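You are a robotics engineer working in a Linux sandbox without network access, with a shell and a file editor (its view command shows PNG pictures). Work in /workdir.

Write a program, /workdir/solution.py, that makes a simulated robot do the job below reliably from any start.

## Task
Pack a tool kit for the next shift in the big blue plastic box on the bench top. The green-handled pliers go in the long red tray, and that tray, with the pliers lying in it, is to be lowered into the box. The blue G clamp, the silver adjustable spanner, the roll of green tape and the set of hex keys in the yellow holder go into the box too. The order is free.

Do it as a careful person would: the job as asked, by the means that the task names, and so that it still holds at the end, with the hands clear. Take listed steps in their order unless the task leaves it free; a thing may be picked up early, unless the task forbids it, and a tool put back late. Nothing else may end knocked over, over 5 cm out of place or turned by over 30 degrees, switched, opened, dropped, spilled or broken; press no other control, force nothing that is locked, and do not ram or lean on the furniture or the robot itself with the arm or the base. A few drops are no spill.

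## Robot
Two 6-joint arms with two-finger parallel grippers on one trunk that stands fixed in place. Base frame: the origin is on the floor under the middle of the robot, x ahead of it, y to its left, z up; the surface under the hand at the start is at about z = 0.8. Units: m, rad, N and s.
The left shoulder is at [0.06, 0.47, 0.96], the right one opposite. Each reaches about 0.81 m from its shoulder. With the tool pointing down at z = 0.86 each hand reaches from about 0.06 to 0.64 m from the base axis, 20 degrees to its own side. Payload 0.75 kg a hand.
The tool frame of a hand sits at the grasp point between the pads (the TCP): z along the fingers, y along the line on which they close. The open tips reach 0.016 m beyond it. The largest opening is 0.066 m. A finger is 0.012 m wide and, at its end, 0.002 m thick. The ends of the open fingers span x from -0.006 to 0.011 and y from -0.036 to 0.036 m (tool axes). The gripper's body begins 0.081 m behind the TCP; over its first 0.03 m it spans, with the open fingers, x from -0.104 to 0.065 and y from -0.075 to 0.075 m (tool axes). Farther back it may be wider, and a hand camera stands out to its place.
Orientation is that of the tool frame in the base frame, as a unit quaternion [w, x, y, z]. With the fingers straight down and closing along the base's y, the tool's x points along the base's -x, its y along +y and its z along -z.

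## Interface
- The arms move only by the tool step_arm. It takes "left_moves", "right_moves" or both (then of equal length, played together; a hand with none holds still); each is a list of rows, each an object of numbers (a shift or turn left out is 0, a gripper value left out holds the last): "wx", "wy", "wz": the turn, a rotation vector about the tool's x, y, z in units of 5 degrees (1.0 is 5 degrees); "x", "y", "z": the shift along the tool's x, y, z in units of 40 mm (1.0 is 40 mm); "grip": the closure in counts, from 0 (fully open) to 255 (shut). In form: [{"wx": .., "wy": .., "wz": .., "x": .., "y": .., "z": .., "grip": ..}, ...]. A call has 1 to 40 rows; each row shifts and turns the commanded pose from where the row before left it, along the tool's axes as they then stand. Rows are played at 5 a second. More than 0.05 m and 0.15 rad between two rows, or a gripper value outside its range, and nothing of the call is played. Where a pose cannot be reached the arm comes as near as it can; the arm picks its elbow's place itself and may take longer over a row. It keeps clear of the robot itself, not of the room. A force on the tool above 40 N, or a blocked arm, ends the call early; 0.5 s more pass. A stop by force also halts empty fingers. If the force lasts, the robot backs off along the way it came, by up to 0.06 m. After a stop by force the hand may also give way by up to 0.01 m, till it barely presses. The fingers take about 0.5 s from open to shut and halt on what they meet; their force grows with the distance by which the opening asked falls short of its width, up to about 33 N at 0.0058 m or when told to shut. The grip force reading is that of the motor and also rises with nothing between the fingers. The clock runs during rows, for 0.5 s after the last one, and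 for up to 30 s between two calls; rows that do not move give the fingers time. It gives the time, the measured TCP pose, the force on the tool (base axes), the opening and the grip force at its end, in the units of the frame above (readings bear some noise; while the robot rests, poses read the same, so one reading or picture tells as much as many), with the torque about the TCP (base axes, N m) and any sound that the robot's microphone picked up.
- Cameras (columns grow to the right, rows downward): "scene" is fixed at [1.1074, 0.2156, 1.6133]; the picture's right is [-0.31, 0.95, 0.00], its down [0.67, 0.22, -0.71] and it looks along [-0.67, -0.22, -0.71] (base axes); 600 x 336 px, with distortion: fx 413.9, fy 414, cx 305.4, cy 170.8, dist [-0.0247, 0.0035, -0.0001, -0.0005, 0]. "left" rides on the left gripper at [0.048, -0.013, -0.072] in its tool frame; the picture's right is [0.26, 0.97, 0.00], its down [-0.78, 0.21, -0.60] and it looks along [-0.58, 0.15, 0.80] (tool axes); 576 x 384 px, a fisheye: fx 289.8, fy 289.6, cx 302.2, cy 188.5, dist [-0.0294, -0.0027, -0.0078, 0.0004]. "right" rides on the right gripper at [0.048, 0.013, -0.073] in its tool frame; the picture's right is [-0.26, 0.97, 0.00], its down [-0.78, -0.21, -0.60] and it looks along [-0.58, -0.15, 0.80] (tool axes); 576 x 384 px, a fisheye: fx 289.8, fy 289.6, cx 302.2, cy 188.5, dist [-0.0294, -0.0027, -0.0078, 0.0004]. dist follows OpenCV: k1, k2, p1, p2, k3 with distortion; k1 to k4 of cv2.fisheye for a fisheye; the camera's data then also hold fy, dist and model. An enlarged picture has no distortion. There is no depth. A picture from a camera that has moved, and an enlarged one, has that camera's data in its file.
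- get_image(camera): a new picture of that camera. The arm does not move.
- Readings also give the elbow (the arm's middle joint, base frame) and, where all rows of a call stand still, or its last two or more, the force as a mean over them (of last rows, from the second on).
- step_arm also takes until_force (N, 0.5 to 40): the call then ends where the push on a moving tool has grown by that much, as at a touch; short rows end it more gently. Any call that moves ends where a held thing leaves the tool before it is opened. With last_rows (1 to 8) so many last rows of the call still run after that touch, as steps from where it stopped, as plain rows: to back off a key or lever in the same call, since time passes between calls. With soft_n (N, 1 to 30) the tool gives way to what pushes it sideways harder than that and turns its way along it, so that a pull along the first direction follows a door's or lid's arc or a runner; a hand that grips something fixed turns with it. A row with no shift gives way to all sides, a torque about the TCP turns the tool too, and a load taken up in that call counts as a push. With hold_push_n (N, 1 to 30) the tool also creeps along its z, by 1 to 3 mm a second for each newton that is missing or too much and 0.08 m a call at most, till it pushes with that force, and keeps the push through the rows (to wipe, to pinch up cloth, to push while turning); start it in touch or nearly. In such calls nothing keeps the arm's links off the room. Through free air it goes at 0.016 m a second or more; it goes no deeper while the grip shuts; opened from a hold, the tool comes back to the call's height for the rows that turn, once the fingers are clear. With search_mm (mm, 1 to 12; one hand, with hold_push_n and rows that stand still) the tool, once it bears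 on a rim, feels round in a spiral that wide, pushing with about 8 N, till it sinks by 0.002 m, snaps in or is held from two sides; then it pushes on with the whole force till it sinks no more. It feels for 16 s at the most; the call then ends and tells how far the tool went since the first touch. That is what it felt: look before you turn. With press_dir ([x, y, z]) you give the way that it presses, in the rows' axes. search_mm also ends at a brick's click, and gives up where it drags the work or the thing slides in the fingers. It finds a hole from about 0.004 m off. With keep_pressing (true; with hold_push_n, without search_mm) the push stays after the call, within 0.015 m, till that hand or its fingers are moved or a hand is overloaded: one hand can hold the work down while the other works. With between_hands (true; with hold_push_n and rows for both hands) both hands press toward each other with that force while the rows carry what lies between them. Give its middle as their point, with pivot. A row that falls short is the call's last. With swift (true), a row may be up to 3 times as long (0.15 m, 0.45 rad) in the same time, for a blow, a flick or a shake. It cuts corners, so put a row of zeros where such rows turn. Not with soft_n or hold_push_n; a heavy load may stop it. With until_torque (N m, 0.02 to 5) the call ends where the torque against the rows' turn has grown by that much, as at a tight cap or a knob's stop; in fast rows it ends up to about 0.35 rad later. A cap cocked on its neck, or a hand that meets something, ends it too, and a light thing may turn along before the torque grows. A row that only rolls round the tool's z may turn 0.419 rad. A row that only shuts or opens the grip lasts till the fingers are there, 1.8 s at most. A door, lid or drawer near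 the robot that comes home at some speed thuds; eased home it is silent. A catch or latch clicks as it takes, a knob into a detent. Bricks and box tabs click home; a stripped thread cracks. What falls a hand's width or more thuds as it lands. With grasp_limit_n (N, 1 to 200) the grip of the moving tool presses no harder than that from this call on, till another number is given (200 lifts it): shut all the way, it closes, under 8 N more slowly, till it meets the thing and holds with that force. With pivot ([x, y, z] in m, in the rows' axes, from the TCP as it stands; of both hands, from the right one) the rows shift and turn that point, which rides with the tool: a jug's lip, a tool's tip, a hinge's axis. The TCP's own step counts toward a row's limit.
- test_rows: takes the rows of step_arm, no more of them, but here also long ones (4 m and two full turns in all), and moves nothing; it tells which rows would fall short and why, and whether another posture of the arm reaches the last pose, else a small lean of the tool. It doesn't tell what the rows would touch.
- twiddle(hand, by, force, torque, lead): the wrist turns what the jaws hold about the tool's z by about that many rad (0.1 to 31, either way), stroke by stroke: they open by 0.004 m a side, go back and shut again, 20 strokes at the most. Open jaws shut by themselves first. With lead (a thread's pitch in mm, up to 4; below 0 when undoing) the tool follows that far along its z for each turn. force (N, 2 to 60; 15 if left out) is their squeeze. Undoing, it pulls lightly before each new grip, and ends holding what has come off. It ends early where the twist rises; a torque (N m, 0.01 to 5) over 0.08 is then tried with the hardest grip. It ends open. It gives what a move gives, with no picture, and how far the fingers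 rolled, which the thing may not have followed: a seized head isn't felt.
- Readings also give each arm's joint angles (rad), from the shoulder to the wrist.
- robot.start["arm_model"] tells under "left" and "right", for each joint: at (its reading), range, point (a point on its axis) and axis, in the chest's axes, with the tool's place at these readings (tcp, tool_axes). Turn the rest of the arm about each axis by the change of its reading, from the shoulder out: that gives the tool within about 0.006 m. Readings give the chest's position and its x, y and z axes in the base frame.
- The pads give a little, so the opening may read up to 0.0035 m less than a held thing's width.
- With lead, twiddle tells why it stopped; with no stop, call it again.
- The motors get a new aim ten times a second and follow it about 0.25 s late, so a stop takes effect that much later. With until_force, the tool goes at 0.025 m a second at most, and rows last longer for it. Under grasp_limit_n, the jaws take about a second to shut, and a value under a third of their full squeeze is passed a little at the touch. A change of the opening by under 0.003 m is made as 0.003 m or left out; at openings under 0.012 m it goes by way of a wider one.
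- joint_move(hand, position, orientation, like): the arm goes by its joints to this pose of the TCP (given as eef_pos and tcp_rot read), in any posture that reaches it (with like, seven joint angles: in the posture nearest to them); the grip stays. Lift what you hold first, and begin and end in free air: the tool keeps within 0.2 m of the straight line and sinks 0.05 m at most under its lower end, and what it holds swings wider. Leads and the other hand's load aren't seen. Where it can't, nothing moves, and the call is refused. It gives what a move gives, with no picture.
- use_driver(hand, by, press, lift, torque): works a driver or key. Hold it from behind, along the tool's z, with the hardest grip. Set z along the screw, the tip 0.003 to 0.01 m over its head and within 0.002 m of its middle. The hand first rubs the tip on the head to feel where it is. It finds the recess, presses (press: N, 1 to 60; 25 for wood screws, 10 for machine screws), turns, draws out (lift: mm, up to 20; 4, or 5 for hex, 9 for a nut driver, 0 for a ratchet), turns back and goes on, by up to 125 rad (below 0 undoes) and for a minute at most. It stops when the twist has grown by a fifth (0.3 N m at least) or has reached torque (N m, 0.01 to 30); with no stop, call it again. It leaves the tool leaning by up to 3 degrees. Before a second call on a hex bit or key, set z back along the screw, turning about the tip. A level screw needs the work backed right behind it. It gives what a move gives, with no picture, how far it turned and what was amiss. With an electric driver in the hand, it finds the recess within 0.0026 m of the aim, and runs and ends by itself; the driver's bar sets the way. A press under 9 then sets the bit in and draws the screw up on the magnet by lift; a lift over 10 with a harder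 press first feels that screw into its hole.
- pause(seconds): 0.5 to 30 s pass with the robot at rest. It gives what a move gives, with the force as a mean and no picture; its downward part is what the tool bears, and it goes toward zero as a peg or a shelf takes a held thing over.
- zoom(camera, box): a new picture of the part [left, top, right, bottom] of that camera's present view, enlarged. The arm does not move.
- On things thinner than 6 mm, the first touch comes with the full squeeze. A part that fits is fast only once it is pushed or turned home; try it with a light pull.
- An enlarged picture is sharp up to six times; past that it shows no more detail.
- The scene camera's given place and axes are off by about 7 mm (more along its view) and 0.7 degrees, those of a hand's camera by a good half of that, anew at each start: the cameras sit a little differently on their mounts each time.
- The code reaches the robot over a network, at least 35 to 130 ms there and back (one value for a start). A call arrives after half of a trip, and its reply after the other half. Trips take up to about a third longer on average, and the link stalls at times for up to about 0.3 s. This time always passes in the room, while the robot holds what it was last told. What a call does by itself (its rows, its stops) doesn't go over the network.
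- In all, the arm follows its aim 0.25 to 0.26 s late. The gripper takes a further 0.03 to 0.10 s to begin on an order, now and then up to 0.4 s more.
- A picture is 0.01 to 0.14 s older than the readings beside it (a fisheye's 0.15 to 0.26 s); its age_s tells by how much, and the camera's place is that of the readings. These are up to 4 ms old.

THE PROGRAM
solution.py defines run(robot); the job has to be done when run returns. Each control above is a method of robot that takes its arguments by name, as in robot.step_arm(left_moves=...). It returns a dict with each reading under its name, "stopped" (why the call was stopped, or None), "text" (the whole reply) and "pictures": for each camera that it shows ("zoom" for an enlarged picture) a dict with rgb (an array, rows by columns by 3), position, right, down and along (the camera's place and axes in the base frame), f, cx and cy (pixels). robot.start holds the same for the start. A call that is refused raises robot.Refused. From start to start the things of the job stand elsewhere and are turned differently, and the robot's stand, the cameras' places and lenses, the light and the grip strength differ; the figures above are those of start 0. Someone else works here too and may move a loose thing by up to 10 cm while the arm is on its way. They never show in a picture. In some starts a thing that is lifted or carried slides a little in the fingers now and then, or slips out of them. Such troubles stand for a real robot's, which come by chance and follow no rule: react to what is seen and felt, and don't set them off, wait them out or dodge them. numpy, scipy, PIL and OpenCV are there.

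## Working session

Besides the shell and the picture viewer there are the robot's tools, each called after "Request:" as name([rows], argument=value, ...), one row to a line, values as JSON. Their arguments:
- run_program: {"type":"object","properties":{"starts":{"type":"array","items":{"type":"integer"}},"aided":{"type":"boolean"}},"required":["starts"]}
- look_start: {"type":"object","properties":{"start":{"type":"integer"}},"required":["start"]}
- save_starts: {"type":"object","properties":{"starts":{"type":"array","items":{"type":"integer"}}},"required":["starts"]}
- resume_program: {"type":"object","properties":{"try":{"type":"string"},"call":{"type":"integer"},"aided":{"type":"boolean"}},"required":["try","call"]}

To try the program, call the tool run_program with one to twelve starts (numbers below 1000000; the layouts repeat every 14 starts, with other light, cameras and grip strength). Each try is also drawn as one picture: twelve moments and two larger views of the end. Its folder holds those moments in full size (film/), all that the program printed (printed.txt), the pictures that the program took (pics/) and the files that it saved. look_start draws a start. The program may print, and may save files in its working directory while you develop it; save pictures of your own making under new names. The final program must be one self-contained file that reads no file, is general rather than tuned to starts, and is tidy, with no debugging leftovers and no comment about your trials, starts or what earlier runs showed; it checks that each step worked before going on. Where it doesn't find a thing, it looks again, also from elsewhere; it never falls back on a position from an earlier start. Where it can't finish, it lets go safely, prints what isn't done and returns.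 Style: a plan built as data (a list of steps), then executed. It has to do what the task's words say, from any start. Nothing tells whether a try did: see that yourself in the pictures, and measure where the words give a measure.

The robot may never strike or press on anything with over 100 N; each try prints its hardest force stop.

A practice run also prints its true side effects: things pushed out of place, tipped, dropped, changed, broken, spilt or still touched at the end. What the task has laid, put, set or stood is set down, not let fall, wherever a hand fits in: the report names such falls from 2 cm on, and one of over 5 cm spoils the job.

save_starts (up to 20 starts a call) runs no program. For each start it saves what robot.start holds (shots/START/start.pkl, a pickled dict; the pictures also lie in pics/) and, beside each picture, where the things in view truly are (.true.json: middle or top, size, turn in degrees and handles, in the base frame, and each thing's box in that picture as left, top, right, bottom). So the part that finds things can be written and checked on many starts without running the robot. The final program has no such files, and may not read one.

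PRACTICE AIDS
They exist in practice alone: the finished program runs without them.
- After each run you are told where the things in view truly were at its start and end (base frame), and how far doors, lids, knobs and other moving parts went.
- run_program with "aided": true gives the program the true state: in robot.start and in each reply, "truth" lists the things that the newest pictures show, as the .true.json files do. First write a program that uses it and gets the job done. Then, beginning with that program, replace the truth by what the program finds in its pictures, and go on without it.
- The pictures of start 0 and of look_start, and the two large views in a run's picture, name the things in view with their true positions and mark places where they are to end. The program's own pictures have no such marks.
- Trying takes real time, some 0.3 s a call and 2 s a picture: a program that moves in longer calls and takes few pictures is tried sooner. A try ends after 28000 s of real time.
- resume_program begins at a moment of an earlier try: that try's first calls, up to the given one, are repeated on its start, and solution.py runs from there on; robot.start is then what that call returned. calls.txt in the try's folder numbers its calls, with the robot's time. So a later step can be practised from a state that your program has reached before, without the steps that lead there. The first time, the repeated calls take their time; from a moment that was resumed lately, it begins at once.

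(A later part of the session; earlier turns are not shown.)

```bash
cd /workdir/dev && cat p2.py
```

```text
# ---------------------------------------------------------------- the map

LEVEL = spread(60, 60, 0.6, 0.3, 0.3, 40)       # a thing that lies flat, but anywhere
ASKEW = spread(60, 60, 12, 10, 10, 40)          # one that may lie on another
JUST_LAID = spread(6, 6, 1.5, 1.5, 1.5, 4)
PLAY = spread(3, 3, 3, 2, 2, 2)                 # by which an arm's error may jump
CERTAIN, SURE, LIKELY = 0.88, 0.7, 0.5          # scores of a match


@dataclass(eq=False)
class Shot:
    """A view, with the sensor that took it and where that was said to be."""
    view: View
    sensor: str
    anchor: np.ndarray      # the scene camera's stated pose, or the hand's reading
    mount: np.ndarray       # the camera in the anchor's frame


class Map:
    """Kalman filter over the poses of the things and the errors of the scene camera and the arms."""

    def __init__(self):
        names = ["scene", *SIDES, *SHAPES]
        self.slots = {name: np.arange(6 * k, 6 * k + 6) for k, name in enumerate(names)}
        self.poses = {name: np.eye(4) for name in names}
        self.shapes = {}                        # of the things whose place is known
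        self.covariance = np.zeros((6 * len(names),) * 2)
        self.loosen("scene", spread(9, 9, 9, 0.7, 0.7, 0.7))
        for side in SIDES:
            self.loosen(side, spread(4, 4, 4, 2.5, 2.5, 2.5))

    def loosen(self, name, covariance):
        self.covariance[np.ix_(self.slots[name], self.slots[name])] += covariance

    def put(self, name, shape, pose, covariance):
        self.covariance[self.slots[name]] = self.covariance[:, self.slots[name]] = 0
        self.shapes[name], self.poses[name] = shape, pose
        self.loosen(name, covariance)

    def forget(self, name):
        self.shapes.pop(name, None)

    def camera(self, shot):
        return nudge(shot.anchor, self.poses[shot.sensor]) @ shot.mount

    def within(self, pose, holder):
        """Whether a pose lies inside the walls of the box or the tray."""
        if holder not in self.shapes:
            return False
        shape, at = self.shapes[holder], (inv(self.poses[holder]) @ pose)[:3, 3]
        return shape.inset(at) > 0 and at[2] < shape.height

    def fits(self, shape, pose, holder, proud=0.007):
        """Whether a shape at this pose is in the box or the tray, standing no more than so proud of its rim."""
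        corners, walls = apply(inv(self.poses[holder]) @ pose, shape.corners), self.shapes[holder]
        return walls.inset(corners).min() > -0.005 and corners[:, 2].max() < walls.height + proud

    def seated(self, name, holder):
        return {name, holder} <= self.shapes.keys() and self.fits(self.shapes[name], self.poses[name], holder)

    def contents(self, holder):
        """The things that lie in a thing."""
        if holder not in self.shapes or not self.shapes[holder].hollow:
            return []
        return [name for name in self.shapes if name not in (holder, "box") and self.within(self.poses[name], holder)]

    def level(self, name, pose):
        """The height of what the named thing would lie on there."""
        for holder in ("tray", "box"):
            if name not in (holder, "box") and self.within(pose, holder):
                return self.poses[holder][2, 3] + self.shapes[holder].hollow[2]
        return BENCH

    def hidden(self, shot, name):
        """A test for points, in the camera's frame, that walls or other things in the box hide from it."""
        camera, view = self.camera(shot), shot.view
        walls = [(self.shapes[holder], inv(self.poses[holder]) @ camera)
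                 for holder in ("box", "tray") if holder in self.shapes and name not in (holder, "box")]
        if not walls:
            return None
        mask = np.zeros_like(view.blind)
        for other in set(self.contents("box")) - {name, "tray"}:
            mask += view.silhouette(self.shapes[other].parts, inv(camera) @ self.poses[other])
        return lambda points: np.any([sample(mask, view.pixels(points), 0) > 0.5] + [
            shape.hides(apply(pose, points), pose[:3, 3]) for shape, pose in walls], 0)

    def sensitivity(self, shot, name):
        """How the thing's pose in the picture changes with each state of the filter."""
        pose = self.poses[name]
        lever = pose[:3, 3] - shot.anchor[:3, 3]
        back = np.kron(np.eye(2), pose[:3, :3].T)
        carry = np.eye(6)
        carry[:3, 3:] = np.cross(np.eye(3), lever).T
        jacobian = np.zeros((6, len(self.covariance)))
        jacobian[:, self.slots[name]], jacobian[:, self.slots[shot.sensor]] = back, -back @ carry
        return jacobian

    def absorb(self, shot, name, match, gate=30):
        """Take in a match, unless it contradicts the map."""
        eye = inv(match.pose)[:3, 3]
        vague = self.shapes[name].vague
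        noise = 2 * match.noise + spread(0.6, 0.6, 0.6, 0.6, 0.6, 0.4) * vague ** 2
        noise[:3, :3] += np.outer(eye, eye) * min(0.007 * vague, 0.006 / norm(eye)) ** 2
        before, change = dict(self.poses), np.zeros(len(self.covariance))
        for _ in range(3):
            jacobian = self.sensitivity(shot, name)
            miss = untwist(inv(self.poses[name]) @ self.camera(shot) @ match.pose) + match.offset + jacobian @ change
            weight = inv(jacobian @ self.covariance @ jacobian.T + noise)
            gain = self.covariance @ jacobian.T @ weight
            change = gain @ miss
            self.poses = {key: nudge(pose, twist(change[self.slots[key]])) for key, pose in before.items()}
        if miss @ weight @ miss > gate:
            self.poses = before
            return False
        self.covariance -= gain @ jacobian @ self.covariance
        self.covariance = (self.covariance + self.covariance.T) / 2
        return True

    def adopt(self, shot, name, shape, match):
        """Take in a match as a fresh sighting, wherever the thing was thought to be."""
        pose = self.camera(shot) @ match.pose
        yaw, before, contents = yaw_of(pose), self.poses[name], self.contents(name)
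        if shape.period:
            yaw = yaw_of(before) + wrap(yaw - yaw_of(before), shape.period)
        lying = flat(*pose[:2, 3], yaw, self.level(name, pose))
        for covariance, gate in ((LEVEL, 30), (ASKEW, np.inf)):
            self.put(name, shape, lying, covariance)
            if self.absorb(shot, name, match, gate):
                break
        for other in contents:
            self.put(other, self.shapes[other], self.poses[name] @ inv(before) @ self.poses[other], JUST_LAID)

    def track(self, shot, name):
        """Match a thing near where it is thought to be; gives the match and whether it was taken in."""
        shape, pose = self.shapes[name], inv(self.camera(shot)) @ self.poses[name]
        jacobian = self.sensitivity(shot, name)
        covariance = jacobian @ self.covariance @ jacobian.T + spread(2, 2, 2, 1, 1, 1)
        doubt = np.sqrt(np.diag(covariance))
        reach = 2.5 * (doubt[:3].max() + doubt[3:].max() * shape.radius) * shot.view.f / norm(pose[:3, 3])
        hidden = self.hidden(shot, name)
        match = fit(shot.view, shape.colour, shape.contour, pose, covariance, reach, hidden)
        for x, y in ((0, 0), (0.008, 0), (-0.008, 0), (0, 0.006), (0, -0.006)):
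            if shape.vague > 1 and match.in_view > 0.15 and match.support < 0.8:
                other = fit(shot.view, shape.colour, shape.contour, pose @ shift(x, y), covariance, 11, hidden)
                match = max(match, other, key=lambda item: item.support)
        taken = match.support > SURE and match.in_view > 0.12 and self.absorb(shot, name, match)
        if not taken and match.support > CERTAIN and match.in_view > 0.3 and shot.sensor in SIDES:
            self.loosen(shot.sensor, PLAY)
            taken = self.absorb(shot, name, match)
        return match, taken

    def seek(self, shot, name, area):
        """The shapes and matches by which a thing may show in an area, the best first."""
        camera, hidden, found = self.camera(shot), self.hidden(shot, name), []
        for shape in SHAPES[name]:
            for pose in candidates(shot.view, camera, shape, BENCH, area, hidden):
                pose[2, 3] = self.level(name, pose)
                match = fit(shot.view, shape.colour, shape.contour, inv(camera) @ pose,
                            spread(20, 20, 8, 2, 2, 9), 11, hidden)
                found.append((shape, match))
                if match.score > CERTAIN:
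                    return found[-1:]
        return sorted(found, key=lambda item: -item[1].score)


def around(pose, reach):
    return tuple((centre - reach, centre + reach) for centre in pose[:2, 3])


# ---------------------------------------------------------------- the arms

UPRIGHT = np.diag([-1.0, 1, -1, 1])         # between the tool frame and the hand frame
UPPER_ARM, FOREARM, WRIST = 0.306, 0.300, 0.200
STRETCHED, EASY_REACH, REACH = 0.520, 0.560, 0.588      # from the shoulder to the wrist
GIVE = np.array([3.8, 6.8, 3.8, 10, 10, 30]) * 1e-3     # of the joints, rad per N m
IDLE = np.array([0, 0.8, -0.25, 0, 0, 0])               # their torques in free air, friction aside
ROW_KEYS, ROW_UNITS = ("x", "y", "z", "wx", "wy", "wz"), np.repeat([0.04, 5 * DEG], 3)
CRUISE = BENCH + 0.178                      # height of the TCP on its way
TOUCH = 3.0                                 # upward force on the hand that tells of a touch, N


class Trouble(Exception):
    """A step did not go as planned."""


class Link:
    """The robot, with its latest readings."""

    def __init__(self, robot):
        self.robot, self.readings = robot, robot.start

    def call(self, control, **arguments):
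        try:
            reply = getattr(self.robot, control)(**arguments)
        except self.robot.Refused as refusal:
            raise Trouble(f"{control} was refused: {refusal}") from refusal
        if "left_eef_pos" in reply:
            self.readings = reply
        return reply


class Arm:
    """One arm, moved by the true poses of its hand."""

    def __init__(self, side, link, chart):
        self.side, self.link, self.chart = side, link, chart
        self.load = None                    # the Load that it carries
        start = link.readings
        chest = frame(np.transpose(start["chest axes"]), start["chest position"])
        self.shoulder = apply(chest, start["arm_model"][side]["point"][1])
        self.sign = 1 if side == "left" else -1
        self.home = flat(self.shoulder[0] + 0.22, self.shoulder[1] - 0.07 * self.sign, 0, BENCH + 0.27)
        self.mount = inv(self.reading) @ View(start["pictures"][side]).stated
        self.mount[:3, 3] = (-0.048, -0.0128 * self.sign, 0.0725)

    @property
    def reading(self):
        w, *xyz = self.read("tcp_rot")
        return frame(Rotation.from_quat([*xyz, w]).as_matrix(), self.read("eef_pos")) @ UPRIGHT

    @property
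    def pose(self):
        return nudge(self.reading, self.chart.poses[self.side])

    def read(self, name):
        return self.link.readings[f"{self.side}_{name}"]

    def parts(self):
        """The hand and the forearm as convex parts in the base frame."""
        ends = np.array([self.read("elbow"), apply(self.pose, (0, 0, WRIST))])
        hand = [apply(self.pose, part) for part in HAND_BLOCKS + finger_blocks(self.read("width"))]
        return hand + tube([(*end, 0.045, 0.045) for end in ends])

    def as_read(self, poses):
        """The readings at which the hand truly has these poses."""
        error, poses = self.chart.poses[self.side], np.array(poses)
        poses[..., :3, :3] = error[:3, :3].T @ poses[..., :3, :3]
        poses[..., :3, 3] -= error[:3, 3]
        return poses

    def span(self, readings):
        """From the shoulder to the wrist."""
        return readings[..., :3, 3] + WRIST * readings[..., :3, 2] - self.shoulder

    def joints(self, readings):
        """Heading, rise of the upper arm, bend of the elbow, and the wrist's roll, pitch and turn."""
        span = self.span(readings)
        length = norm(span, axis=-1)
        bend = np.arccos(np.clip((length ** 2 - UPPER_ARM ** 2 - FOREARM ** 2) / (2 * UPPER_ARM * FOREARM), -1, 1))
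        rise = np.arcsin(span[..., 2] / length) + np.arctan2(np.sin(bend), UPPER_ARM / FOREARM + np.cos(bend))
        heading = np.arctan2(span[..., 1], span[..., 0])
        x, y, z = np.moveaxis(readings[..., :3, :3], (-2, -1), (0, 1))
        x, y = np.cos(heading) * x + np.sin(heading) * y, np.cos(heading) * y - np.sin(heading) * x
        x, z = np.cos(rise - bend) * x + np.sin(rise - bend) * z, np.cos(rise - bend) * z - np.sin(rise - bend) * x
        wrist = np.arctan2(-y[2], z[2]), np.arcsin(np.clip(x[2], -1, 1)), np.arctan2(-x[1], x[0])
        return np.stack([heading, rise, bend, *wrist], -1)

    def reading_at(self, joints):
        heading, rise, bend = joints[:3]
        upper_arm = frame(turn([0, 0, heading]) @ turn([0, -rise, 0]), self.shoulder) @ shift(x=UPPER_ARM)
        forearm = frame(turn([0, bend, 0])) @ shift(x=FOREARM)
        return upper_arm @ forearm @ frame(Rotation.from_euler("XYZ", joints[3:]).as_matrix()) @ shift(z=-WRIST)

    def torques(self, reading, force, moment):
        """What the joints bear for a force and a moment at the wrist."""
        joints = self.joints(reading)
        moved = np.array([self.reading_at(joints + step) for step in 1e-5 * np.eye(6)])
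        turns = Rotation.from_matrix(moved[:, :3, :3] @ reading[:3, :3].T).as_rotvec()
        return -((self.span(moved) - self.span(reading)) @ force + turns @ moment) / 1e-5

    @property
    def effort(self):
        force = self.link.readings.get(f"{self.side}_mean force", self.read("contact_force"))
        return self.torques(self.reading, force, self.read("wrist_torque"))

    def friction(self, reading):
        """The torque that each joint needs to move; the shoulder's grows with the arm's overhang."""
        return np.array([0.25, 0.8 + 4.5 * norm(self.span(reading)[:2]), 1.85, 0.1, 0.35, 0.03])

    def burden(self, way):
        """The downward force on the hand, once it has moved up (way 1) or down (way -1)."""
        return (self.effort - IDLE - way * self.friction(self.reading))[1] / norm(self.span(self.reading)[:2])

    def touching(self):
        """Whether the hand, having moved down, bears on something."""
        return self.burden(-1) < -TOUCH * max(1, 0.4 / norm(self.span(self.reading)[:2]))

    def strain(self, poses):
        """How hard these poses are on the arm's reach and its wrist; infinite if out of range."""
        readings = self.as_read(poses)
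        length = norm(self.span(readings), axis=-1)
        *_, roll, pitch, yaw = np.moveaxis(self.joints(readings), -1, 0)
        bent = np.arccos(-np.sin(pitch))
        turned = np.abs(yaw) + 0.5 * np.abs(roll)
        cost = 5 * ramp(length, 0.515, REACH) ** 4 + ramp(turned, 60 * DEG, 140 * DEG) ** 2 + ramp(bent, 1.8, 2.1)
        possible = (0.17 < length) & (length < REACH) & (turned < 140 * DEG) & (0.4 < bent) & (bent < 2.1)
< truncated lines 299-362 >
...ng = self.pose @ inv(load.holds()[1].pose)
        lying[2, 3] = BENCH
        lying = flat(*lying[:2, 3], yaw_of(lying), chart.level(load.hold.name, lying))
        chart.put(load.hold.name, load.hold.shape, lying, covariance)
        for name, (shape, pose) in load.contents.items():
            chart.put(name, shape, lying @ pose, covariance)
        return load.hold.name

    def go(self, goal, pace=0.03):
        """Go to a pose in free air; with the arm stretched, its own friction may stop it on the way."""
        for slower in range(1, 7):
            stopped = self.move(goal, pace / slower)
            if not stopped:
                return
            if norm(self.span(self.reading)) < STRETCHED:
                break
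        raise Trouble(f"the {self.side} arm was stopped: {stopped}")

    def soft_step(self, pose):
        """A step down that the joints can take up without pressing hard; they give more the farther out the hand is."""
        return max(0.075 * norm(self.span(self.as_read(pose))[:2]) ** 2, 0.005)

    def lower(self, goal):
        """Go down to a pose in short steps, until the hand bears on something; gives how much is left."""
        for reading in self.line(self.reading, self.as_read(goal), self.soft_step(goal)):
            self.go(nudge(reading, self.chart.poses[self.side]), 0.01)
            if self.touching():
                break
        return self.pose[2, 3] - goal[2, 3]

    def settle(self, goal, tolerance, tries=4):
        """Correct the hand's pose until it is at the goal."""
        for _ in range(tries):
            miss = untwist(inv(self.pose) @ goal)
            if norm(miss[:3]) < tolerance and norm(miss[3:]) < tolerance / 0.12:
                return
            self.go(goal)

    def feel_floor(self, pose):
        """Go down until the fingertips touch, which they should at this pose, and take that as the hand's height."""
        depth = -0.005
        while not self.touching() and depth < 0.008:
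            depth = max(depth, pose[2, 3] - self.pose[2, 3]) + min(0.4 * self.soft_step(pose), 0.003)
            self.go(shift(z=-depth) @ pose, 0.01)
        self.chart.poses[self.side] = shift(z=pose[2, 3] - self.pose[2, 3]) @ self.chart.poses[self.side]

    def fingers(self, opening):
        self.play([{"grip": float(np.clip(255 * (1 - opening / FULL_OPENING), 0, 255))}, {}])


# ---------------------------------------------------------------- choosing grips and places

def wire(part, step=0.01):
    """Points along the edges of a block."""
    pairs = [(a, a | bit) for a in range(8) for bit in (1, 2, 4) if not a & bit]
    return np.vstack([np.linspace(part[a], part[b], int(norm(part[a] - part[b]) / step) + 2) for a, b in pairs])


BODY = np.vstack([wire(part) for part in HAND_BLOCKS])
PINCH = np.array([-0.003, 0, -0.012])       # where the fingers press, in the hand frame
GAPS = {"box": 0.012, "tray": 0.004}        # by how much the fingers open to let go in there
ROOM = 0.09                                 # from the box, for an upright hand to work beside it


def hand_points(opening):
    return np.vstack([BODY] + [wire(part, 0.006) for part in finger_blocks(opening)])


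def crowding(gap, least, wanted):
    """The cost of a gap: none if it is as wanted, infinite under the least."""
    return np.where(gap < least, np.inf, 3 * (1 - ramp(gap, least, wanted)) ** 2)


@dataclass(eq=False)
class Hold:
    """An arm's hand on a thing."""
    arm: Arm
    name: str
    shape: Shape
    grip: Grip
    pose: np.ndarray        # of the hand in the thing's frame
    cost: float


@dataclass(eq=False)
class Load:
    """A thing that is being carried."""
    hold: Hold              # as it was taken
    pose: np.ndarray        # of the hand in the thing's frame, as last seen
    width: float            # of the fingers when they had shut on it
    origin: np.ndarray      # of the thing where it was taken
    contents: dict          # the shapes, and the poses in its frame, of what lies in it
    weight: float = 0.0

    def holds(self):
        """Two ways to set it down: held level as it hangs, or left to be turned level by the floor."""
        pinch = apply(self.hold.pose, PINCH)
        slide = self.hold.pose @ inv(self.pose)
        level = frame(turn([0, 0, yaw_of(slide)]), apply(slide, pinch)) @ shift(*-pinch)
        droop = np.arccos(min(slide[2, 2], 1))
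        headroom = crowding(apply(self.pose, BODY)[:, 2].min(), 0.008, 0.025)
        return [replace(self.hold, pose=self.pose, cost=1 + headroom),
                replace(self.hold, pose=inv(level) @ self.hold.pose, cost=(droop / (8 * DEG)) ** 2)]


def hand_on(grip, flip, pitch, roll):
    """The hand's pose in a thing's frame, at a grip and with a lean in degrees."""
    rotation = Rotation.from_euler("ZYX", [grip.yaw + flip, pitch * DEG, roll * DEG]).as_matrix()
    tips = block((-0.008, 0.002), (-grip.snug / 2, grip.snug / 2), (-TIP,)) @ rotation.T
    x, y, _ = rotation @ PINCH
    return frame(rotation, (grip.x - x, grip.y - y, grip.tip_height - tips[:, 2].min()))


def clearance_cost(chart, lying, points, name, margin=0.0):
    """The cost of how near points in the frame of a thing, lying at a pose, come to the other things."""
    cost = 0.0
    for other, shape in chart.shapes.items():
        near = apply(inv(chart.poses[other]) @ lying, points)
        near = near[(near[:, 2] < shape.height + 0.04) & (norm(near[:, :2], axis=1) < shape.radius + 0.04)]
        if other != name and len(near):
            gap = shape.distance(near, shape.hollow and chart.within(lying, other))
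            cost += crowding(gap - margin, *((0.006, 0.03) if shape.height > 0.05 else (-0.002, 0.012)))
    return cost


def tray_grips(chart):
    """Pinches of the tray's long walls, the cheapest beside the weight of what lies in it."""
    weight = sum(0.75 * apply(inv(chart.poses["tray"]) @ chart.poses[name], (0.012, 0, 0))[0]
                 for name in chart.contents("tray")[:1])
    return [Grip(x, y, 0, 0.0025, 0.013, 0.003, ((x - weight) / 0.03) ** 2)
            for x in weight + np.arange(-0.04, 0.041, 0.01) for y in (-0.031, 0.031)]


def holds_on(chart, arms, name):
    """The ways in which the arms can take a thing where it lies, the easiest first."""
    lying, holds = chart.poses[name], []
    for grip in tray_grips(chart) if name == "tray" else chart.shapes[name].grips:
        points = hand_points(grip.opening)
        pitches = [p for p in (0, 10, -10, 18, -18, 25, -25, 32, -32, 38, -38, 44, -44) if abs(p) <= grip.pitch]
        rolls = [r for r in (0, 8, -8, 16, -16, 24, -24) if abs(r) <= grip.roll]
        for flip, pitch, roll in itertools.product((0, np.pi), pitches, rolls):
            pose = hand_on(grip, flip, pitch, roll)
            strains = [(arm, arm.strain(shift(z=0.03) @ lying @ pose)) for arm in arms]
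            strains = [(arm, strain) for arm, strain in strains if np.isfinite(strain)]
            if strains:
                cost = grip.cost + (pitch / grip.pitch) ** 2 + abs(roll / 8) ** 3
                cost += crowding(apply(pose, BODY)[:, 2].min(), 0.008, 0.025)
                cost += clearance_cost(chart, lying, apply(pose, points), name)
                holds += [Hold(arm, name, chart.shapes[name], grip, pose, cost + strain)
                          for arm, strain in strains if np.isfinite(cost)]
    return sorted(holds, key=lambda hold: hold.cost)


class Places:
    """Where on the box's floor a thing can be laid with one of its holds, in the box's frame."""

    def __init__(self, chart, holds):
        self.shape = shape = holds[0].shape
        length, width, floor = BOX.hollow
        walls = np.array([length, width, length, width]) / 2
        grid = [np.arange(-(size // 0.024), size // 0.024 + 1) * 0.012 for size in (length, width)]
        x, y, turns = (column.ravel() for column in np.meshgrid(*grid, np.arange(len(HEADINGS))))
        spun = (np.arange(len(HEADINGS)) - turns[:, None]) % len(HEADINGS)
        moved = np.c_[x, y] @ DIRECTIONS.T
        room = (walls - (shape.extents[spun] + moved)[:, ::QUARTER]).min(1)
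        x, y, turns, spun, moved, room = (column[room > 0.008] for column in (x, y, turns, spun, moved, room))
        self.poses = np.array([flat(0, 0, yaw, floor) for yaw in HEADINGS])[turns]
        self.poses[:, 0, 3], self.poses[:, 1, 3] = x, y
        self.outlines = shape.extents[spun] + moved
        self.fingers = self.outlines.copy()
        self.costs, self.holds = np.full(len(x), np.inf), np.full(len(x), None)
        over_rim = shift(z=BOX.height + 0.02) @ chart.poses["box"] @ self.poses
        for hold in holds[:200]:
            points = apply(hold.pose, hand_points(hold.grip.width + 0.02))
            heights = points[:, 2] - max(points[:, 2].min() - 0.02, 0)
            low = extents(points[heights < BOX.height + 0.012])
            gap = (walls - low[spun[:, ::QUARTER]] - moved[:, ::QUARTER]).min(1)
            costs = hold.cost + crowding(gap, 0.008, 0.035)
            better = np.flatnonzero(costs < self.costs)
            costs[better] += hold.arm.strain(over_rim[better] @ hold.pose)
            better = better[costs[better] < self.costs[better]]
            self.costs[better], self.holds[better] = costs[better], hold
            self.fingers[better] = extents(points[heights < 0.03])[spun[better]] + moved[better]
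        self.costs += crowding(room, 0.008, 0.03)
        keep = np.isfinite(self.costs)
        for column in ("poses", "outlines", "fingers", "costs", "holds"):
            setattr(self, column, getattr(self, column)[keep])


def overlap_cost(lower, under, outlines, fingers):
    """The cost of laying a thing, with its outline and the fingers', beside or on a shape with the extents under."""
    opposite = np.roll(under, 2 * QUARTER, -1)
    gap = np.minimum((-outlines - opposite).max(-1), (-fingers - opposite).max(-1) + 0.005)
    return 2 * ramp(-gap, -0.022, 0) ** 2 + lower.cover_cost * (ramp(-gap, -0.005, 0.003) + 20 * np.maximum(-gap, 0))


def arrange(places, there):
    """A place for each thing in turn, such that they cost least together; by taking some out and laying them anew."""
    alone = [options.costs + sum(overlap_cost(*lower, options.outlines, options.fingers) for lower in there)
             for options in places]

    @functools.lru_cache(200)
    def pair(thing, other, place):
        free, fixed = places[thing], places[other]
        if other < thing:
            return overlap_cost(fixed.shape, fixed.outlines[place], free.outlines, free.fingers)
        return overlap_cost(free.shape, free.outlines, fixed.outlines[place], fixed.fingers[place])

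    def costs(thing, layout):
        return alone[thing] + sum(pair(thing, *laid) for laid in layout.items())

    random, found = np.random.default_rng(0), []
    total, layout = np.inf, {}
    for heat in np.tile(np.geomspace(2, 0.05, 60), 3 * len(places) - 2):
        trial = {thing: place for thing, place in layout.items() if random.random() < 0.55}
        for thing in random.permutation([thing for thing in range(len(places)) if thing not in trial]).tolist():
            trial[thing] = np.argmin(costs(thing, trial) - heat * random.gumbel(size=len(alone[thing])))
        cost = sum(costs(thing, {other: trial[other] for other in range(thing)})[trial[thing]] for thing in trial)
        if cost < total + 20 * heat:
            total, layout = cost, trial
            found.append((total, layout))
    return min(found, key=lambda item: item[0])[1]


def place_in_box(chart, holds, later):
    """The hold, and the pose in the box, that leave the best places for the later things."""
    there = [(shape, extents(apply(inv(chart.poses["box"]) @ chart.poses[name], shape.corners)))
             for name, shape in chart.shapes.items() if name in chart.contents("box") and name != holds[0].name]
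    first = Places(chart, holds)
    if not len(first.costs):
        raise Trouble(f"no place in the box can be reached with the {holds[0].name}")
    place = arrange([first] + [places for places in later if len(places.costs)], there)[0]
    return first.holds[place], first.poses[place]


def place_in_tray(chart, holds):
    """The hold, and the pose in the tray, by which a thing is laid along its middle.

    Where the fingers would not fit between the walls, the thing is set on its rear end with its front raised.
    """
    options = []
    for hold in holds:
        fingers = np.vstack([wire(part, MM) for part in finger_wedges(hold.grip.width + GAPS["tray"])])
        rear = hold.shape.extents[2 * QUARTER] - 0.006
        for tilt in np.arange(0, 14, 0.5) * DEG:
            raised = shift(x=-0.012 - rear, z=TRAY.hollow[2]) @ frame(turn([0, -tilt, 0])) @ shift(x=rear)
            if TRAY.distance(apply(raised @ hold.pose, fingers), from_within=True) > 0.002:
                break
        points = apply(raised @ hold.pose, hand_points(hold.grip.width))
        for yaw in (0, np.pi):
            lying = chart.poses["tray"] @ flat(0, 0, yaw)
            cost = hold.cost + hold.arm.strain(shift(z=0.06) @ lying @ raised @ hold.pose) + (hold.pose[0, 0] > 0)
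            cost += clearance_cost(chart, lying, points[points[:, 2] > 0.04], hold.name)
            options.append((cost, hold, flat(0, 0, yaw) @ raised))
    cost, hold, seat = min(options, key=lambda option: option[0])
    if not np.isfinite(cost):
        raise Trouble(f"the tray cannot be reached with the {hold.name}")
    return hold, seat


def room_beside(chart, name, pose):
    """How far from the box the hand has to work on a thing that lies at this pose."""
    spot = [(grip.x, grip.y, 0) for grip in chart.shapes[name].grips] + [(0, 0, 0)]
    return BOX.distance(apply(inv(chart.poses["box"]) @ pose, spot[:1]))


def place_aside(chart, holds):
    """A hold, and a free pose on the bench close by, where the box is not in the hand's way."""
    name, shape = holds[0].name, holds[0].shape
    rim, _ = walk(hull(shape.corners) * [1, 1, 0], 0.008)
    steps, options = np.arange(-0.12, 0.121, 0.012), []
    for x, y, yaw in itertools.product(steps, steps, np.arange(-2, 3) * 15 * DEG):
        lying = nudge(chart.poses[name], flat(x, y, yaw))
        cost = crowding(room_beside(chart, name, lying), ROOM + 0.005, ROOM + 0.025) + norm([x, y, 0.1 * yaw]) / 0.03
        if np.isfinite(cost):
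            options.append((cost + 2 * clearance_cost(chart, lying, rim, name, 0.008), lying))
    options = [(cost + hold.cost + hold.arm.strain(shift(z=0.03) @ lying @ hold.pose)
                + clearance_cost(chart, lying, apply(hold.pose, hand_points(hold.grip.opening)), name), hold, lying)
               for cost, lying in sorted(options, key=lambda option: option[0])[:15] for hold in holds[:15]]
    cost, hold, lying = min(options, key=lambda option: option[0], default=(np.inf, None, None))
    if not np.isfinite(cost):
        raise Trouble(f"there is no free place near the {name}")
    return hold, lying
```

```bash
cd /workdir/dev && sed -n 1,330p p3.py
```

```text
# ---------------------------------------------------------------- looking

def at_height(pose, z):
    return shift(z=z - pose[2, 3]) @ pose


def apart(a, b):
    """How far two poses differ, with a turn counted at 0.1 m from its axis."""
    difference = untwist(inv(a) @ b)
    return norm(difference[:3]) + 0.1 * norm(difference[3:])


class Scout:
    """Moves the hands over the bench, and keeps the map up to date with the cameras."""

    def __init__(self, robot):
        self.link, self.chart = Link(robot), Map()
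        self.arms = [Arm(side, self.link, self.chart) for side in SIDES]
        self.first_pictures = robot.start["pictures"]
        self.scene = View(self.first_pictures["scene"])
        self.whites = {}

    def hover(self, arm, pose, reach=EASY_REACH):
        """The pose at a height where the hand and its load clear the box."""
        height = CRUISE
        if arm.load:
            corners = np.vstack([apply(at_height(hand, 0) @ inv(arm.load.pose), arm.load.hold.shape.corners)
                                 for hand in (arm.pose, pose)])
            height = max(height, BENCH + BOX.height + 0.035 - corners[:, 2].min())
        return arm.drawn_in(at_height(pose, height), reach)

    def rise(self, arm):
        if arm.pose[2, 3] < self.hover(arm, arm.pose)[2, 3] - 0.012:
            arm.go(self.hover(arm, arm.pose), pace=0.015)

    def travel(self, arm, goal):
        """Go up and over to a pose, with the other arm out of the way."""
        for other in self.arms:
            if other is not arm and apart(other.pose, other.home) > 0.05:
                self.rise(other)
                other.go(other.home)
        if apart(arm.pose, goal) > 0.02:
            self.rise(arm)
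            arm.go(goal, pace=0.02 if arm.load else 0.03)

    def go_home(self):
        for arm in self.arms:
            self.travel(arm, arm.home)

    def hand_shot(self, arm, picture=None):
        if picture is None:
            self.link.call("pause", seconds=0.5)
            arm.check_grip()
            picture = self.link.call("get_image", camera=arm.side)["pictures"][arm.side]
        view = View(picture, self.whites.get(arm.side))
        view.cover(finger_blocks(arm.read("width")), inv(arm.mount))
        if arm.load:
            self.measure_load(arm, view)
            view.cover(arm.load.hold.shape.parts, inv(arm.load.pose @ arm.mount))
        return Shot(view, arm.side, arm.reading, arm.mount)

    def measure_load(self, arm, view):
        """Find how the carried thing lies in the hand; it may have slid or swung round the pinch."""
        load, shape, grip = arm.load, arm.load.hold.shape, arm.load.hold.grip
        pivot = frame(turn([0, 0, grip.yaw]), apply(load.pose, PINCH))
        swings = [pivot @ frame(turn([roll * DEG, pitch * DEG, 0])) @ inv(pivot)
                  for roll, pitch in itertools.product((0, grip.wobble, -grip.wobble), (0, 15, -15, 35, -35))]
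        best = None
        for hand in [load.hold.pose] + [swing @ load.pose for swing in swings]:
            match = fit(view, shape.colour, shape.contour, inv(hand @ arm.mount),
                        spread(4, 1.5, 2.5, grip.wobble, 8, min(grip.wobble, 4)), 22, pivot=pivot)
            slid = apply(inv(arm.mount @ match.pose), PINCH) - apply(load.hold.pose, PINCH)
            match.support *= norm(slid) < 0.025
            if best is None or match.in_view > 0.12 and match.support > best.support + 0.12:
                best = match
            if best.support > 0.8:
                break
        seen = inv(arm.mount @ best.pose)
        if best.support > (LIKELY if apart(seen, load.pose) < 0.025 else SURE):
            load.pose = seen
        return best

    def scene_shot(self, area):
        """An enlarged picture of an area of the bench, or None if the scene camera does not see it."""
        camera = nudge(self.scene.stated, self.chart.poses["scene"])
        pixels = self.scene.pixels(apply(inv(camera), block(*area, (BENCH, BENCH + 0.03))))
        size = self.scene.blind.shape[::-1]
        low, high = np.clip(pixels.min(0), 0, size), np.clip(pixels.max(0), 0, size)
        if (high - low).min() < 20:
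            return None
        reply = self.link.call("zoom", camera="scene", box=[int(edge) for edge in (*low, *high)])
        view = View(reply["pictures"]["zoom"], self.scene.white)
        shot = Shot(view, "scene", view.stated, np.eye(4))
        for arm in self.arms:
            view.cover(arm.parts(), inv(self.chart.camera(shot)))
        return shot

    def nearest_arm(self, point):
        return min(self.arms, key=lambda arm: norm(point[:2] - arm.shoulder[:2]))

    def search(self, name, shots, area, least, ruled_out=()):
        """Put a thing on the map where it shows best in these shots, within reach and by at least this score."""
        best = None
        for shot in filter(None, shots):
            for shape, match in self.chart.seek(shot, name, area):
                point = (self.chart.camera(shot) @ match.pose)[:2, 3]
                if match.score > least and norm(point - self.nearest_arm(point).shoulder[:2]) < 0.8 \
                        and all(norm(point - other) > 0.03 for other in ruled_out):
                    best, least = (shot, name, shape, match), match.score
            if least > CERTAIN:
                break
        if best:
            self.chart.adopt(*best)
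        return bool(best)

    def refresh(self, shot, target=None):
        """Bring the map up to date with a shot, seeking the target and what has gone; gives what it showed."""
        chart, shown = self.chart, set()
        if target in chart.shapes and target != "box":
            chart.loosen(target, spread(4, 4, 0, 0, 0, 3))
        for name in [name for name in SHAPES if shot and name in chart.shapes]:
            match, taken = chart.track(shot, name)
            sought = name == target or match.in_view > 0.6 and match.support < 0.4
            if taken or sought and self.search(name, [shot], around(chart.poses[name], 0.12), SURE):
                shown.add(name)
        return shown

    def overview(self):
        """Check the box, and what lies round it, with the scene camera."""
        return self.refresh(self.scene_shot(around(self.chart.poses["box"], 0.3)), "box")

    def look_over(self, arm, point, bearing=0.0):
        """A shot of a point on the bench by a hand camera above it."""
        way = point[:2] - arm.shoulder[:2]
        above = flat(*arm.shoulder[:2] + way * max(1, 0.28 / norm(way)), np.arctan2(*way[::-1]) + bearing, CRUISE + 0.015)
        self.travel(arm, arm.drawn_in(above @ shift(x=-0.06), EASY_REACH))
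        return self.hand_shot(arm)

    def vantages(self):
        """Shots that together cover the work area, from ever more places."""
        for ys in ((-0.6, -0.1), (0.1, 0.6), (-0.25, 0.25)):
            self.go_home()
            yield self.scene_shot(((0.25, 0.8), ys))
        for arm in self.arms:
            self.go_home()
            yield self.hand_shot(arm)
        for y, x in itertools.product((-0.1, -0.3, -0.5, 0.1, 0.3, 0.5), (0.36, 0.6)):
            yield self.look_over(self.nearest_arm(np.array([x, y])), np.array([x, y]))

    def leads(self, name):
        """The places where a thing may be, one by one, with the thing put on the map at each."""
        if name in self.chart.shapes:
            yield self.chart.poses[name][:2, 3]
        tried = []
        for shot in self.vantages():
            if self.search(name, [shot], WORK_AREA, LIKELY, tried):
                tried.append(self.chart.poses[name][:2, 3])
                yield tried[-1]

    def find(self, name):
        """Look at a thing from above, wherever it now is; gives the things that this look showed."""
        for point in self.leads(name):
            for bearing in (0, 0.6, -0.6):
                shown = self.overview() if name == "box" else set()
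                if name not in shown:
                    shown = self.refresh(self.look_over(self.nearest_arm(point), point, bearing), name)
                if name in shown:
                    return shown
            self.chart.forget(name)
        raise Trouble(f"the {name} cannot be found")

    def inspect(self, names, shown=frozenset()):
        """Make sure where these things are, unless they have just been shown."""
        for name in names:
            if name not in shown:
                shown = shown | self.find(name)

    def survey(self):
        """Calibrate the hand cameras, and put on the map what can be seen from afar."""
        self.search("box", [Shot(self.scene, "scene", self.scene.stated, np.eye(4))], WORK_AREA, LIKELY)
        for arm in self.arms:
            picture = self.first_pictures[arm.side]
            arm.mount = calibrate_mount(View(picture), arm.mount, arm.read("width"))
            self.refresh(self.hand_shot(arm, picture))
        shots = list(itertools.islice(self.vantages(), 5))
        for arm, shot in zip(self.arms, shots[3:]):
            self.whites[arm.side] = shot.view.white
        for name in SHAPES:
            if name in self.chart.shapes or self.search(name, shots, WORK_AREA, LIKELY):
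                for shot in filter(None, shots):
                    self.chart.track(shot, name)


# ---------------------------------------------------------------- handling

class Blocked(Trouble):
    """The load could not be set down there; it is still in the hand."""


class Packer(Scout):
    """Carries out the steps of a plan."""

    def __init__(self, robot, plan):
        super().__init__(robot)
        self.plan, self.made = plan, set()
        self.unproven = []                  # the holds that were tried, but did not last until the thing was let go

    def ready(self, step):
        return step.carrying is None or self.chart.seated(step.carrying, step.thing)

    def done(self, step):
        return step in self.made and self.chart.seated(step.thing, step.holder) and self.ready(step)

    def holds(self, name):
        holds = holds_on(self.chart, self.arms, name)
        if not holds:
            raise Trouble(f"the {name} cannot be reached")
        for hold, tried in itertools.product(holds, self.unproven):
            hold.cost += tried.name == name and apart(hold.pose, tried.pose) < 0.02
        return sorted(holds, key=lambda hold: hold.cost)

    def choose(self, step, holds, later):
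        return place_in_box(self.chart, holds, later) if step.holder == "box" else place_in_tray(self.chart, holds)

    def later_places(self, step):
        """Where in the box the things of the other open steps could go."""
        names = [other.thing for other in self.plan if other is not step and not self.done(other)
                 and other.holder == step.holder and other.thing in self.chart.shapes]
        return [Places(self.chart, holds) for holds in (holds_on(self.chart, self.arms, name) for name in names) if holds]

    def grasp(self, hold):
        """Bring the hand down on a thing, watching it on the way, and shut the fingers on it."""
        arm, name, grip, chart = hold.arm, hold.name, hold.grip, self.chart
        spare = (grip.opening - grip.snug) / 2 * abs(hold.pose[2, 1]) / hold.pose[2, 2]

        def goal():
            """As deep as the wide open fingers may go."""
            return chart.poses[name] @ hold.pose @ shift(z=spare)

        def check(shown):
            points = apply(hold.pose, hand_points(grip.opening))
            if not shown or chart.shapes[name] is not hold.shape or apart(goal(), planned) > 0.025:
                raise Trouble(f"the {name} is no longer where it was")
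            if not np.isfinite(clearance_cost(chart, chart.poses[name], points, name, -0.003)):
                raise Trouble(f"there is no room for the hand at the {name}")

        planned = goal()
        arm.fingers(grip.opening)
        self.travel(arm, self.hover(arm, planned))
        self.overview()
        self.refresh(self.hand_shot(arm))
        check(True)
        arm.settle(self.hover(arm, goal()), 6 * MM, 1)
        if arm.lower(shift(z=0.04) @ goal()) > 0.015:
            raise Trouble(f"something is in the way of the {name}")
        check(name in self.refresh(self.hand_shot(arm), name))
        self.unproven.append(hold)
        arm.settle(shift(z=0.03) @ goal(), 2 * MM, 3)
        if arm.lower(shift(z=0.003) @ goal()) > 0.007:
            raise Trouble(f"the fingers came down on the {name}")
        if grip.snug < grip.opening - 0.003:
            arm.fingers(grip.snug)
        arm.feel_floor(shift(z=-grip.tip_height) @ chart.poses[name] @ hold.pose)
        arm.go(chart.poses[name] @ hold.pose, 0.01)
        arm.settle(chart.poses[name] @ hold.pose, 2 * MM, 2)
        arm.fingers(0)
        width = arm.read("width")
        if not max(grip.width - 0.009, 0.3 * grip.width) < width < grip.width + 0.009:
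            arm.fingers(max(grip.opening, width + 0.004))
            raise Trouble(f"the fingers missed the {name}")
        lying = chart.poses[name]
        contents = {other: (chart.shapes[other], inv(lying) @ chart.poses[other]) for other in chart.contents(name)}
        taken = replace(hold, shape=hold.shape.shut or hold.shape, pose=inv(lying) @ arm.pose)
        arm.load = Load(taken, taken.pose, width, lying, contents)
        for other in (name, *contents):
            chart.forget(other)
        self.made = {step for step in self.made if name not in (step.thing, step.carrying)}

    def pick(self, hold):
        arm = hold.arm
        self.grasp(hold)
        arm.go(shift(z=0.04) @ arm.pose, pace=0.008)
        arm.load.weight = np.clip(arm.burden(1), 0, 7)
        self.hand_shot(arm)

    def lay(self, arm, step, later):
        """Bring the load down until it rests in the step's holder."""
        chart, load, holder = self.chart, arm.load, step.holder
        holds = load.holds()
        hold, seat = self.choose(step, holds, later)
        planned = chart.poses[holder] @ seat

        def goal():
            return chart.poses[holder] @ seat @ load.holds()[holds.index(hold)].pose

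        def look(shown=frozenset()):
            shown = shown | self.refresh(self.hand_shot(arm), None if holder in shown else holder)
            if holder not in shown:
                shown = self.refresh(self.scene_shot(around(planned, 0.25)), holder)
            if holder not in shown or apart(chart.poses[holder] @ seat, planned) > 0.02:
                raise Blocked(f"the {holder} is no longer where it was")

        self.travel(arm, self.hover(arm, goal(), REACH))
        look(self.overview() & {"box"})
        arm.settle(self.hover(arm, goal(), REACH), 5 * MM, 2)
        heights, tolerance, pile = ((0.05,), 4 * MM, 0.025) if holder == "box" else ((0.055, 0.035), 1.3 * MM, 0)
        for height in heights:
            if arm.lower(shift(z=height) @ goal()) > 0.015:
                raise Blocked(f"something is in the way into the {holder}")
            look({"box"})
            arm.settle(at_height(goal(), arm.pose[2, 3]), tolerance)
        arm.lower(shift(z=-0.002) @ goal())
        self.hand_shot(arm)
        inside = chart.fits(load.hold.shape, arm.pose @ inv(load.pose), holder, proud=0.035)
        if not inside or arm.pose[2, 3] > goal()[2, 3] + pile + 0.015:
            raise Blocked(f"the {step.thing} did not come down in the {holder}")

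    def release(self, arm, gap):
        """Let go of the load and draw the fingers out; gives the things that a look then shows."""
        rest, opening = arm.pose, arm.read("width") + gap
        height = (rest @ inv(arm.load.pose))[2, 3]
        arm.fingers(opening)
        if arm.read("width") < min(opening, FULL_OPENING) - 0.0015:
            arm.fingers(arm.read("width") - 0.001)          # or they would jam between the tray's walls
        name = arm.unload(JUST_LAID)
        self.unproven.pop()
        laid = self.chart.poses[name]
        for tries_left in (1, 0):
```

```bash
cd /workdir/dev && sed -n 331,800p p3.py; cat mk.sh; cat ../solution.py
```

```text
            arm.go(shift(z=0.04) @ rest, pace=0.008)
            shown = self.refresh(self.hand_shot(arm), name)
            came_along = name in shown and self.chart.poses[name][2, 3] > max(height, laid[2, 3]) + 0.024
            if not came_along or not tries_left:
                break
            arm.lower(shift(z=0.006) @ rest)
            arm.fingers(opening + 0.008)
            self.chart.put(name, self.chart.shapes[name], laid, JUST_LAID)
        self.withdraw(arm)
        return shown

    def put(self, arm, lying):
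        """Lower the load to a pose below it and leave it there."""
        arm.lower(shift(z=-0.002) @ lying @ arm.load.holds()[1].pose)
        self.release(arm, 0.005)

    def withdraw(self, arm):
        self.rise(arm)
        if arm.read("width") < FULL_OPENING - 0.004:
            arm.fingers(FULL_OPENING)

    def set_aside(self, name):
        """Move a thing a little way off the box, so that the hand has room there."""
        hold, lying = place_aside(self.chart, self.holds(name))
        self.pick(hold)
        hold.arm.go(shift(z=0.04) @ lying @ hold.pose, pace=0.01)
        self.put(hold.arm, lying)

    def squeeze(self, name):
        """Shut a thing that lies open, where it lies."""
        hold = self.holds(name)[0]
        self.grasp(hold)
        self.inspect([name], self.release(hold.arm, 0.012))
        if self.chart.shapes[name].shut:
            raise Trouble(f"the {name} did not stay shut")

    def perform(self, step):
        """Make a step, and look whether it holds."""
        chart, things = self.chart, [name for name in (step.thing, step.carrying) if name]
        self.inspect(["box", step.holder] + things, {"box"} & chart.shapes.keys())
        if self.done(step):
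            return
        if step.holder == "tray" and room_beside(chart, "tray", chart.poses["tray"]) < ROOM:
            self.set_aside("tray")
            self.inspect([step.holder] + things)
        if chart.shapes[step.thing].shut:
            self.squeeze(step.thing)
        if not self.ready(step):
            raise Trouble(f"the {step.thing} does not hold the {step.carrying}")
        later = self.later_places(step)
        hold, _ = self.choose(step, self.holds(step.thing), later)
        self.pick(hold)
        for tries_left in (2, 1, 0):
            try:
                self.lay(hold.arm, step, later)
                break
            except Blocked:
                if not tries_left:
                    raise
                self.rise(hold.arm)
        self.made.add(step)
        self.inspect(things, self.release(hold.arm, GAPS[step.holder]))
        if not self.done(step):
            raise Trouble(f"the {step.thing} did not stay in the {step.holder}")

    def put_back(self, arm):
        self.travel(arm, self.hover(arm, arm.load.origin @ arm.load.hold.pose))
        self.put(arm, arm.load.origin)

    def put_down(self, arm):
        self.put(arm, at_height(arm.pose @ inv(arm.load.holds()[1].pose), BENCH))

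    def recover(self):
        """Leave the hands empty, open and up; a load goes back to where it was taken."""
        for arm in self.arms:
            for way in (self.put_back, self.put_down):
                with suppress(Trouble):
                    if arm.load:
                        way(arm)
            with suppress(Trouble):
                self.withdraw(arm)

    def review(self):
        """With the hands out of the way, see whether the steps that were made still hold."""
        self.go_home()
        shown = self.overview() if "box" in self.chart.shapes else set()
        self.inspect(["box"] + [step.thing for step in self.plan if step in self.made], shown)


# ---------------------------------------------------------------- the plan

@dataclass(frozen=True)
class Step:
    """Lay a thing in a holder, with another thing lying in it if one is named."""
    thing: str
    holder: str
    carrying: str = None


PLAN = [
    Step("pliers", "tray"),
    Step("tray", "box", carrying="pliers"),
    Step("spanner", "box"),
    Step("clamp", "box"),
    Step("hex keys", "box"),
    Step("tape", "box"),
]
ROUNDS, TRIES = 3, 3        # passes through the plan, and tries of a step in each


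def run(robot):
    packer = Packer(robot, PLAN)

    def attempt(action, *arguments):
        try:
            action(*arguments)
        except Trouble as trouble:
            print(f"Trouble: {trouble}.")
            packer.recover()

    attempt(packer.survey)
    for _ in range(ROUNDS):
        for step in PLAN:
            for _ in range(TRIES):
                if not packer.done(step) and packer.ready(step):
                    attempt(packer.perform, step)
        attempt(packer.review)
        if all(map(packer.done, PLAN)):
            break
    attempt(packer.go_home)
    undone = [f"the {step.thing} into the {step.holder}" for step in PLAN if not packer.done(step)]
    print(f"Not done: {', '.join(undone)}." if undone else "The kit is packed.")
cd /workdir/dev; cat p1.py p2.py p3.py > main.py; python -c "import devlog"
cat > ../solution.py <<'X'
import sys; sys.path.insert(0,'/workdir/dev')
from devlog import run
X
import sys; sys.path.insert(0,'/workdir/dev')
from devlog import run
```

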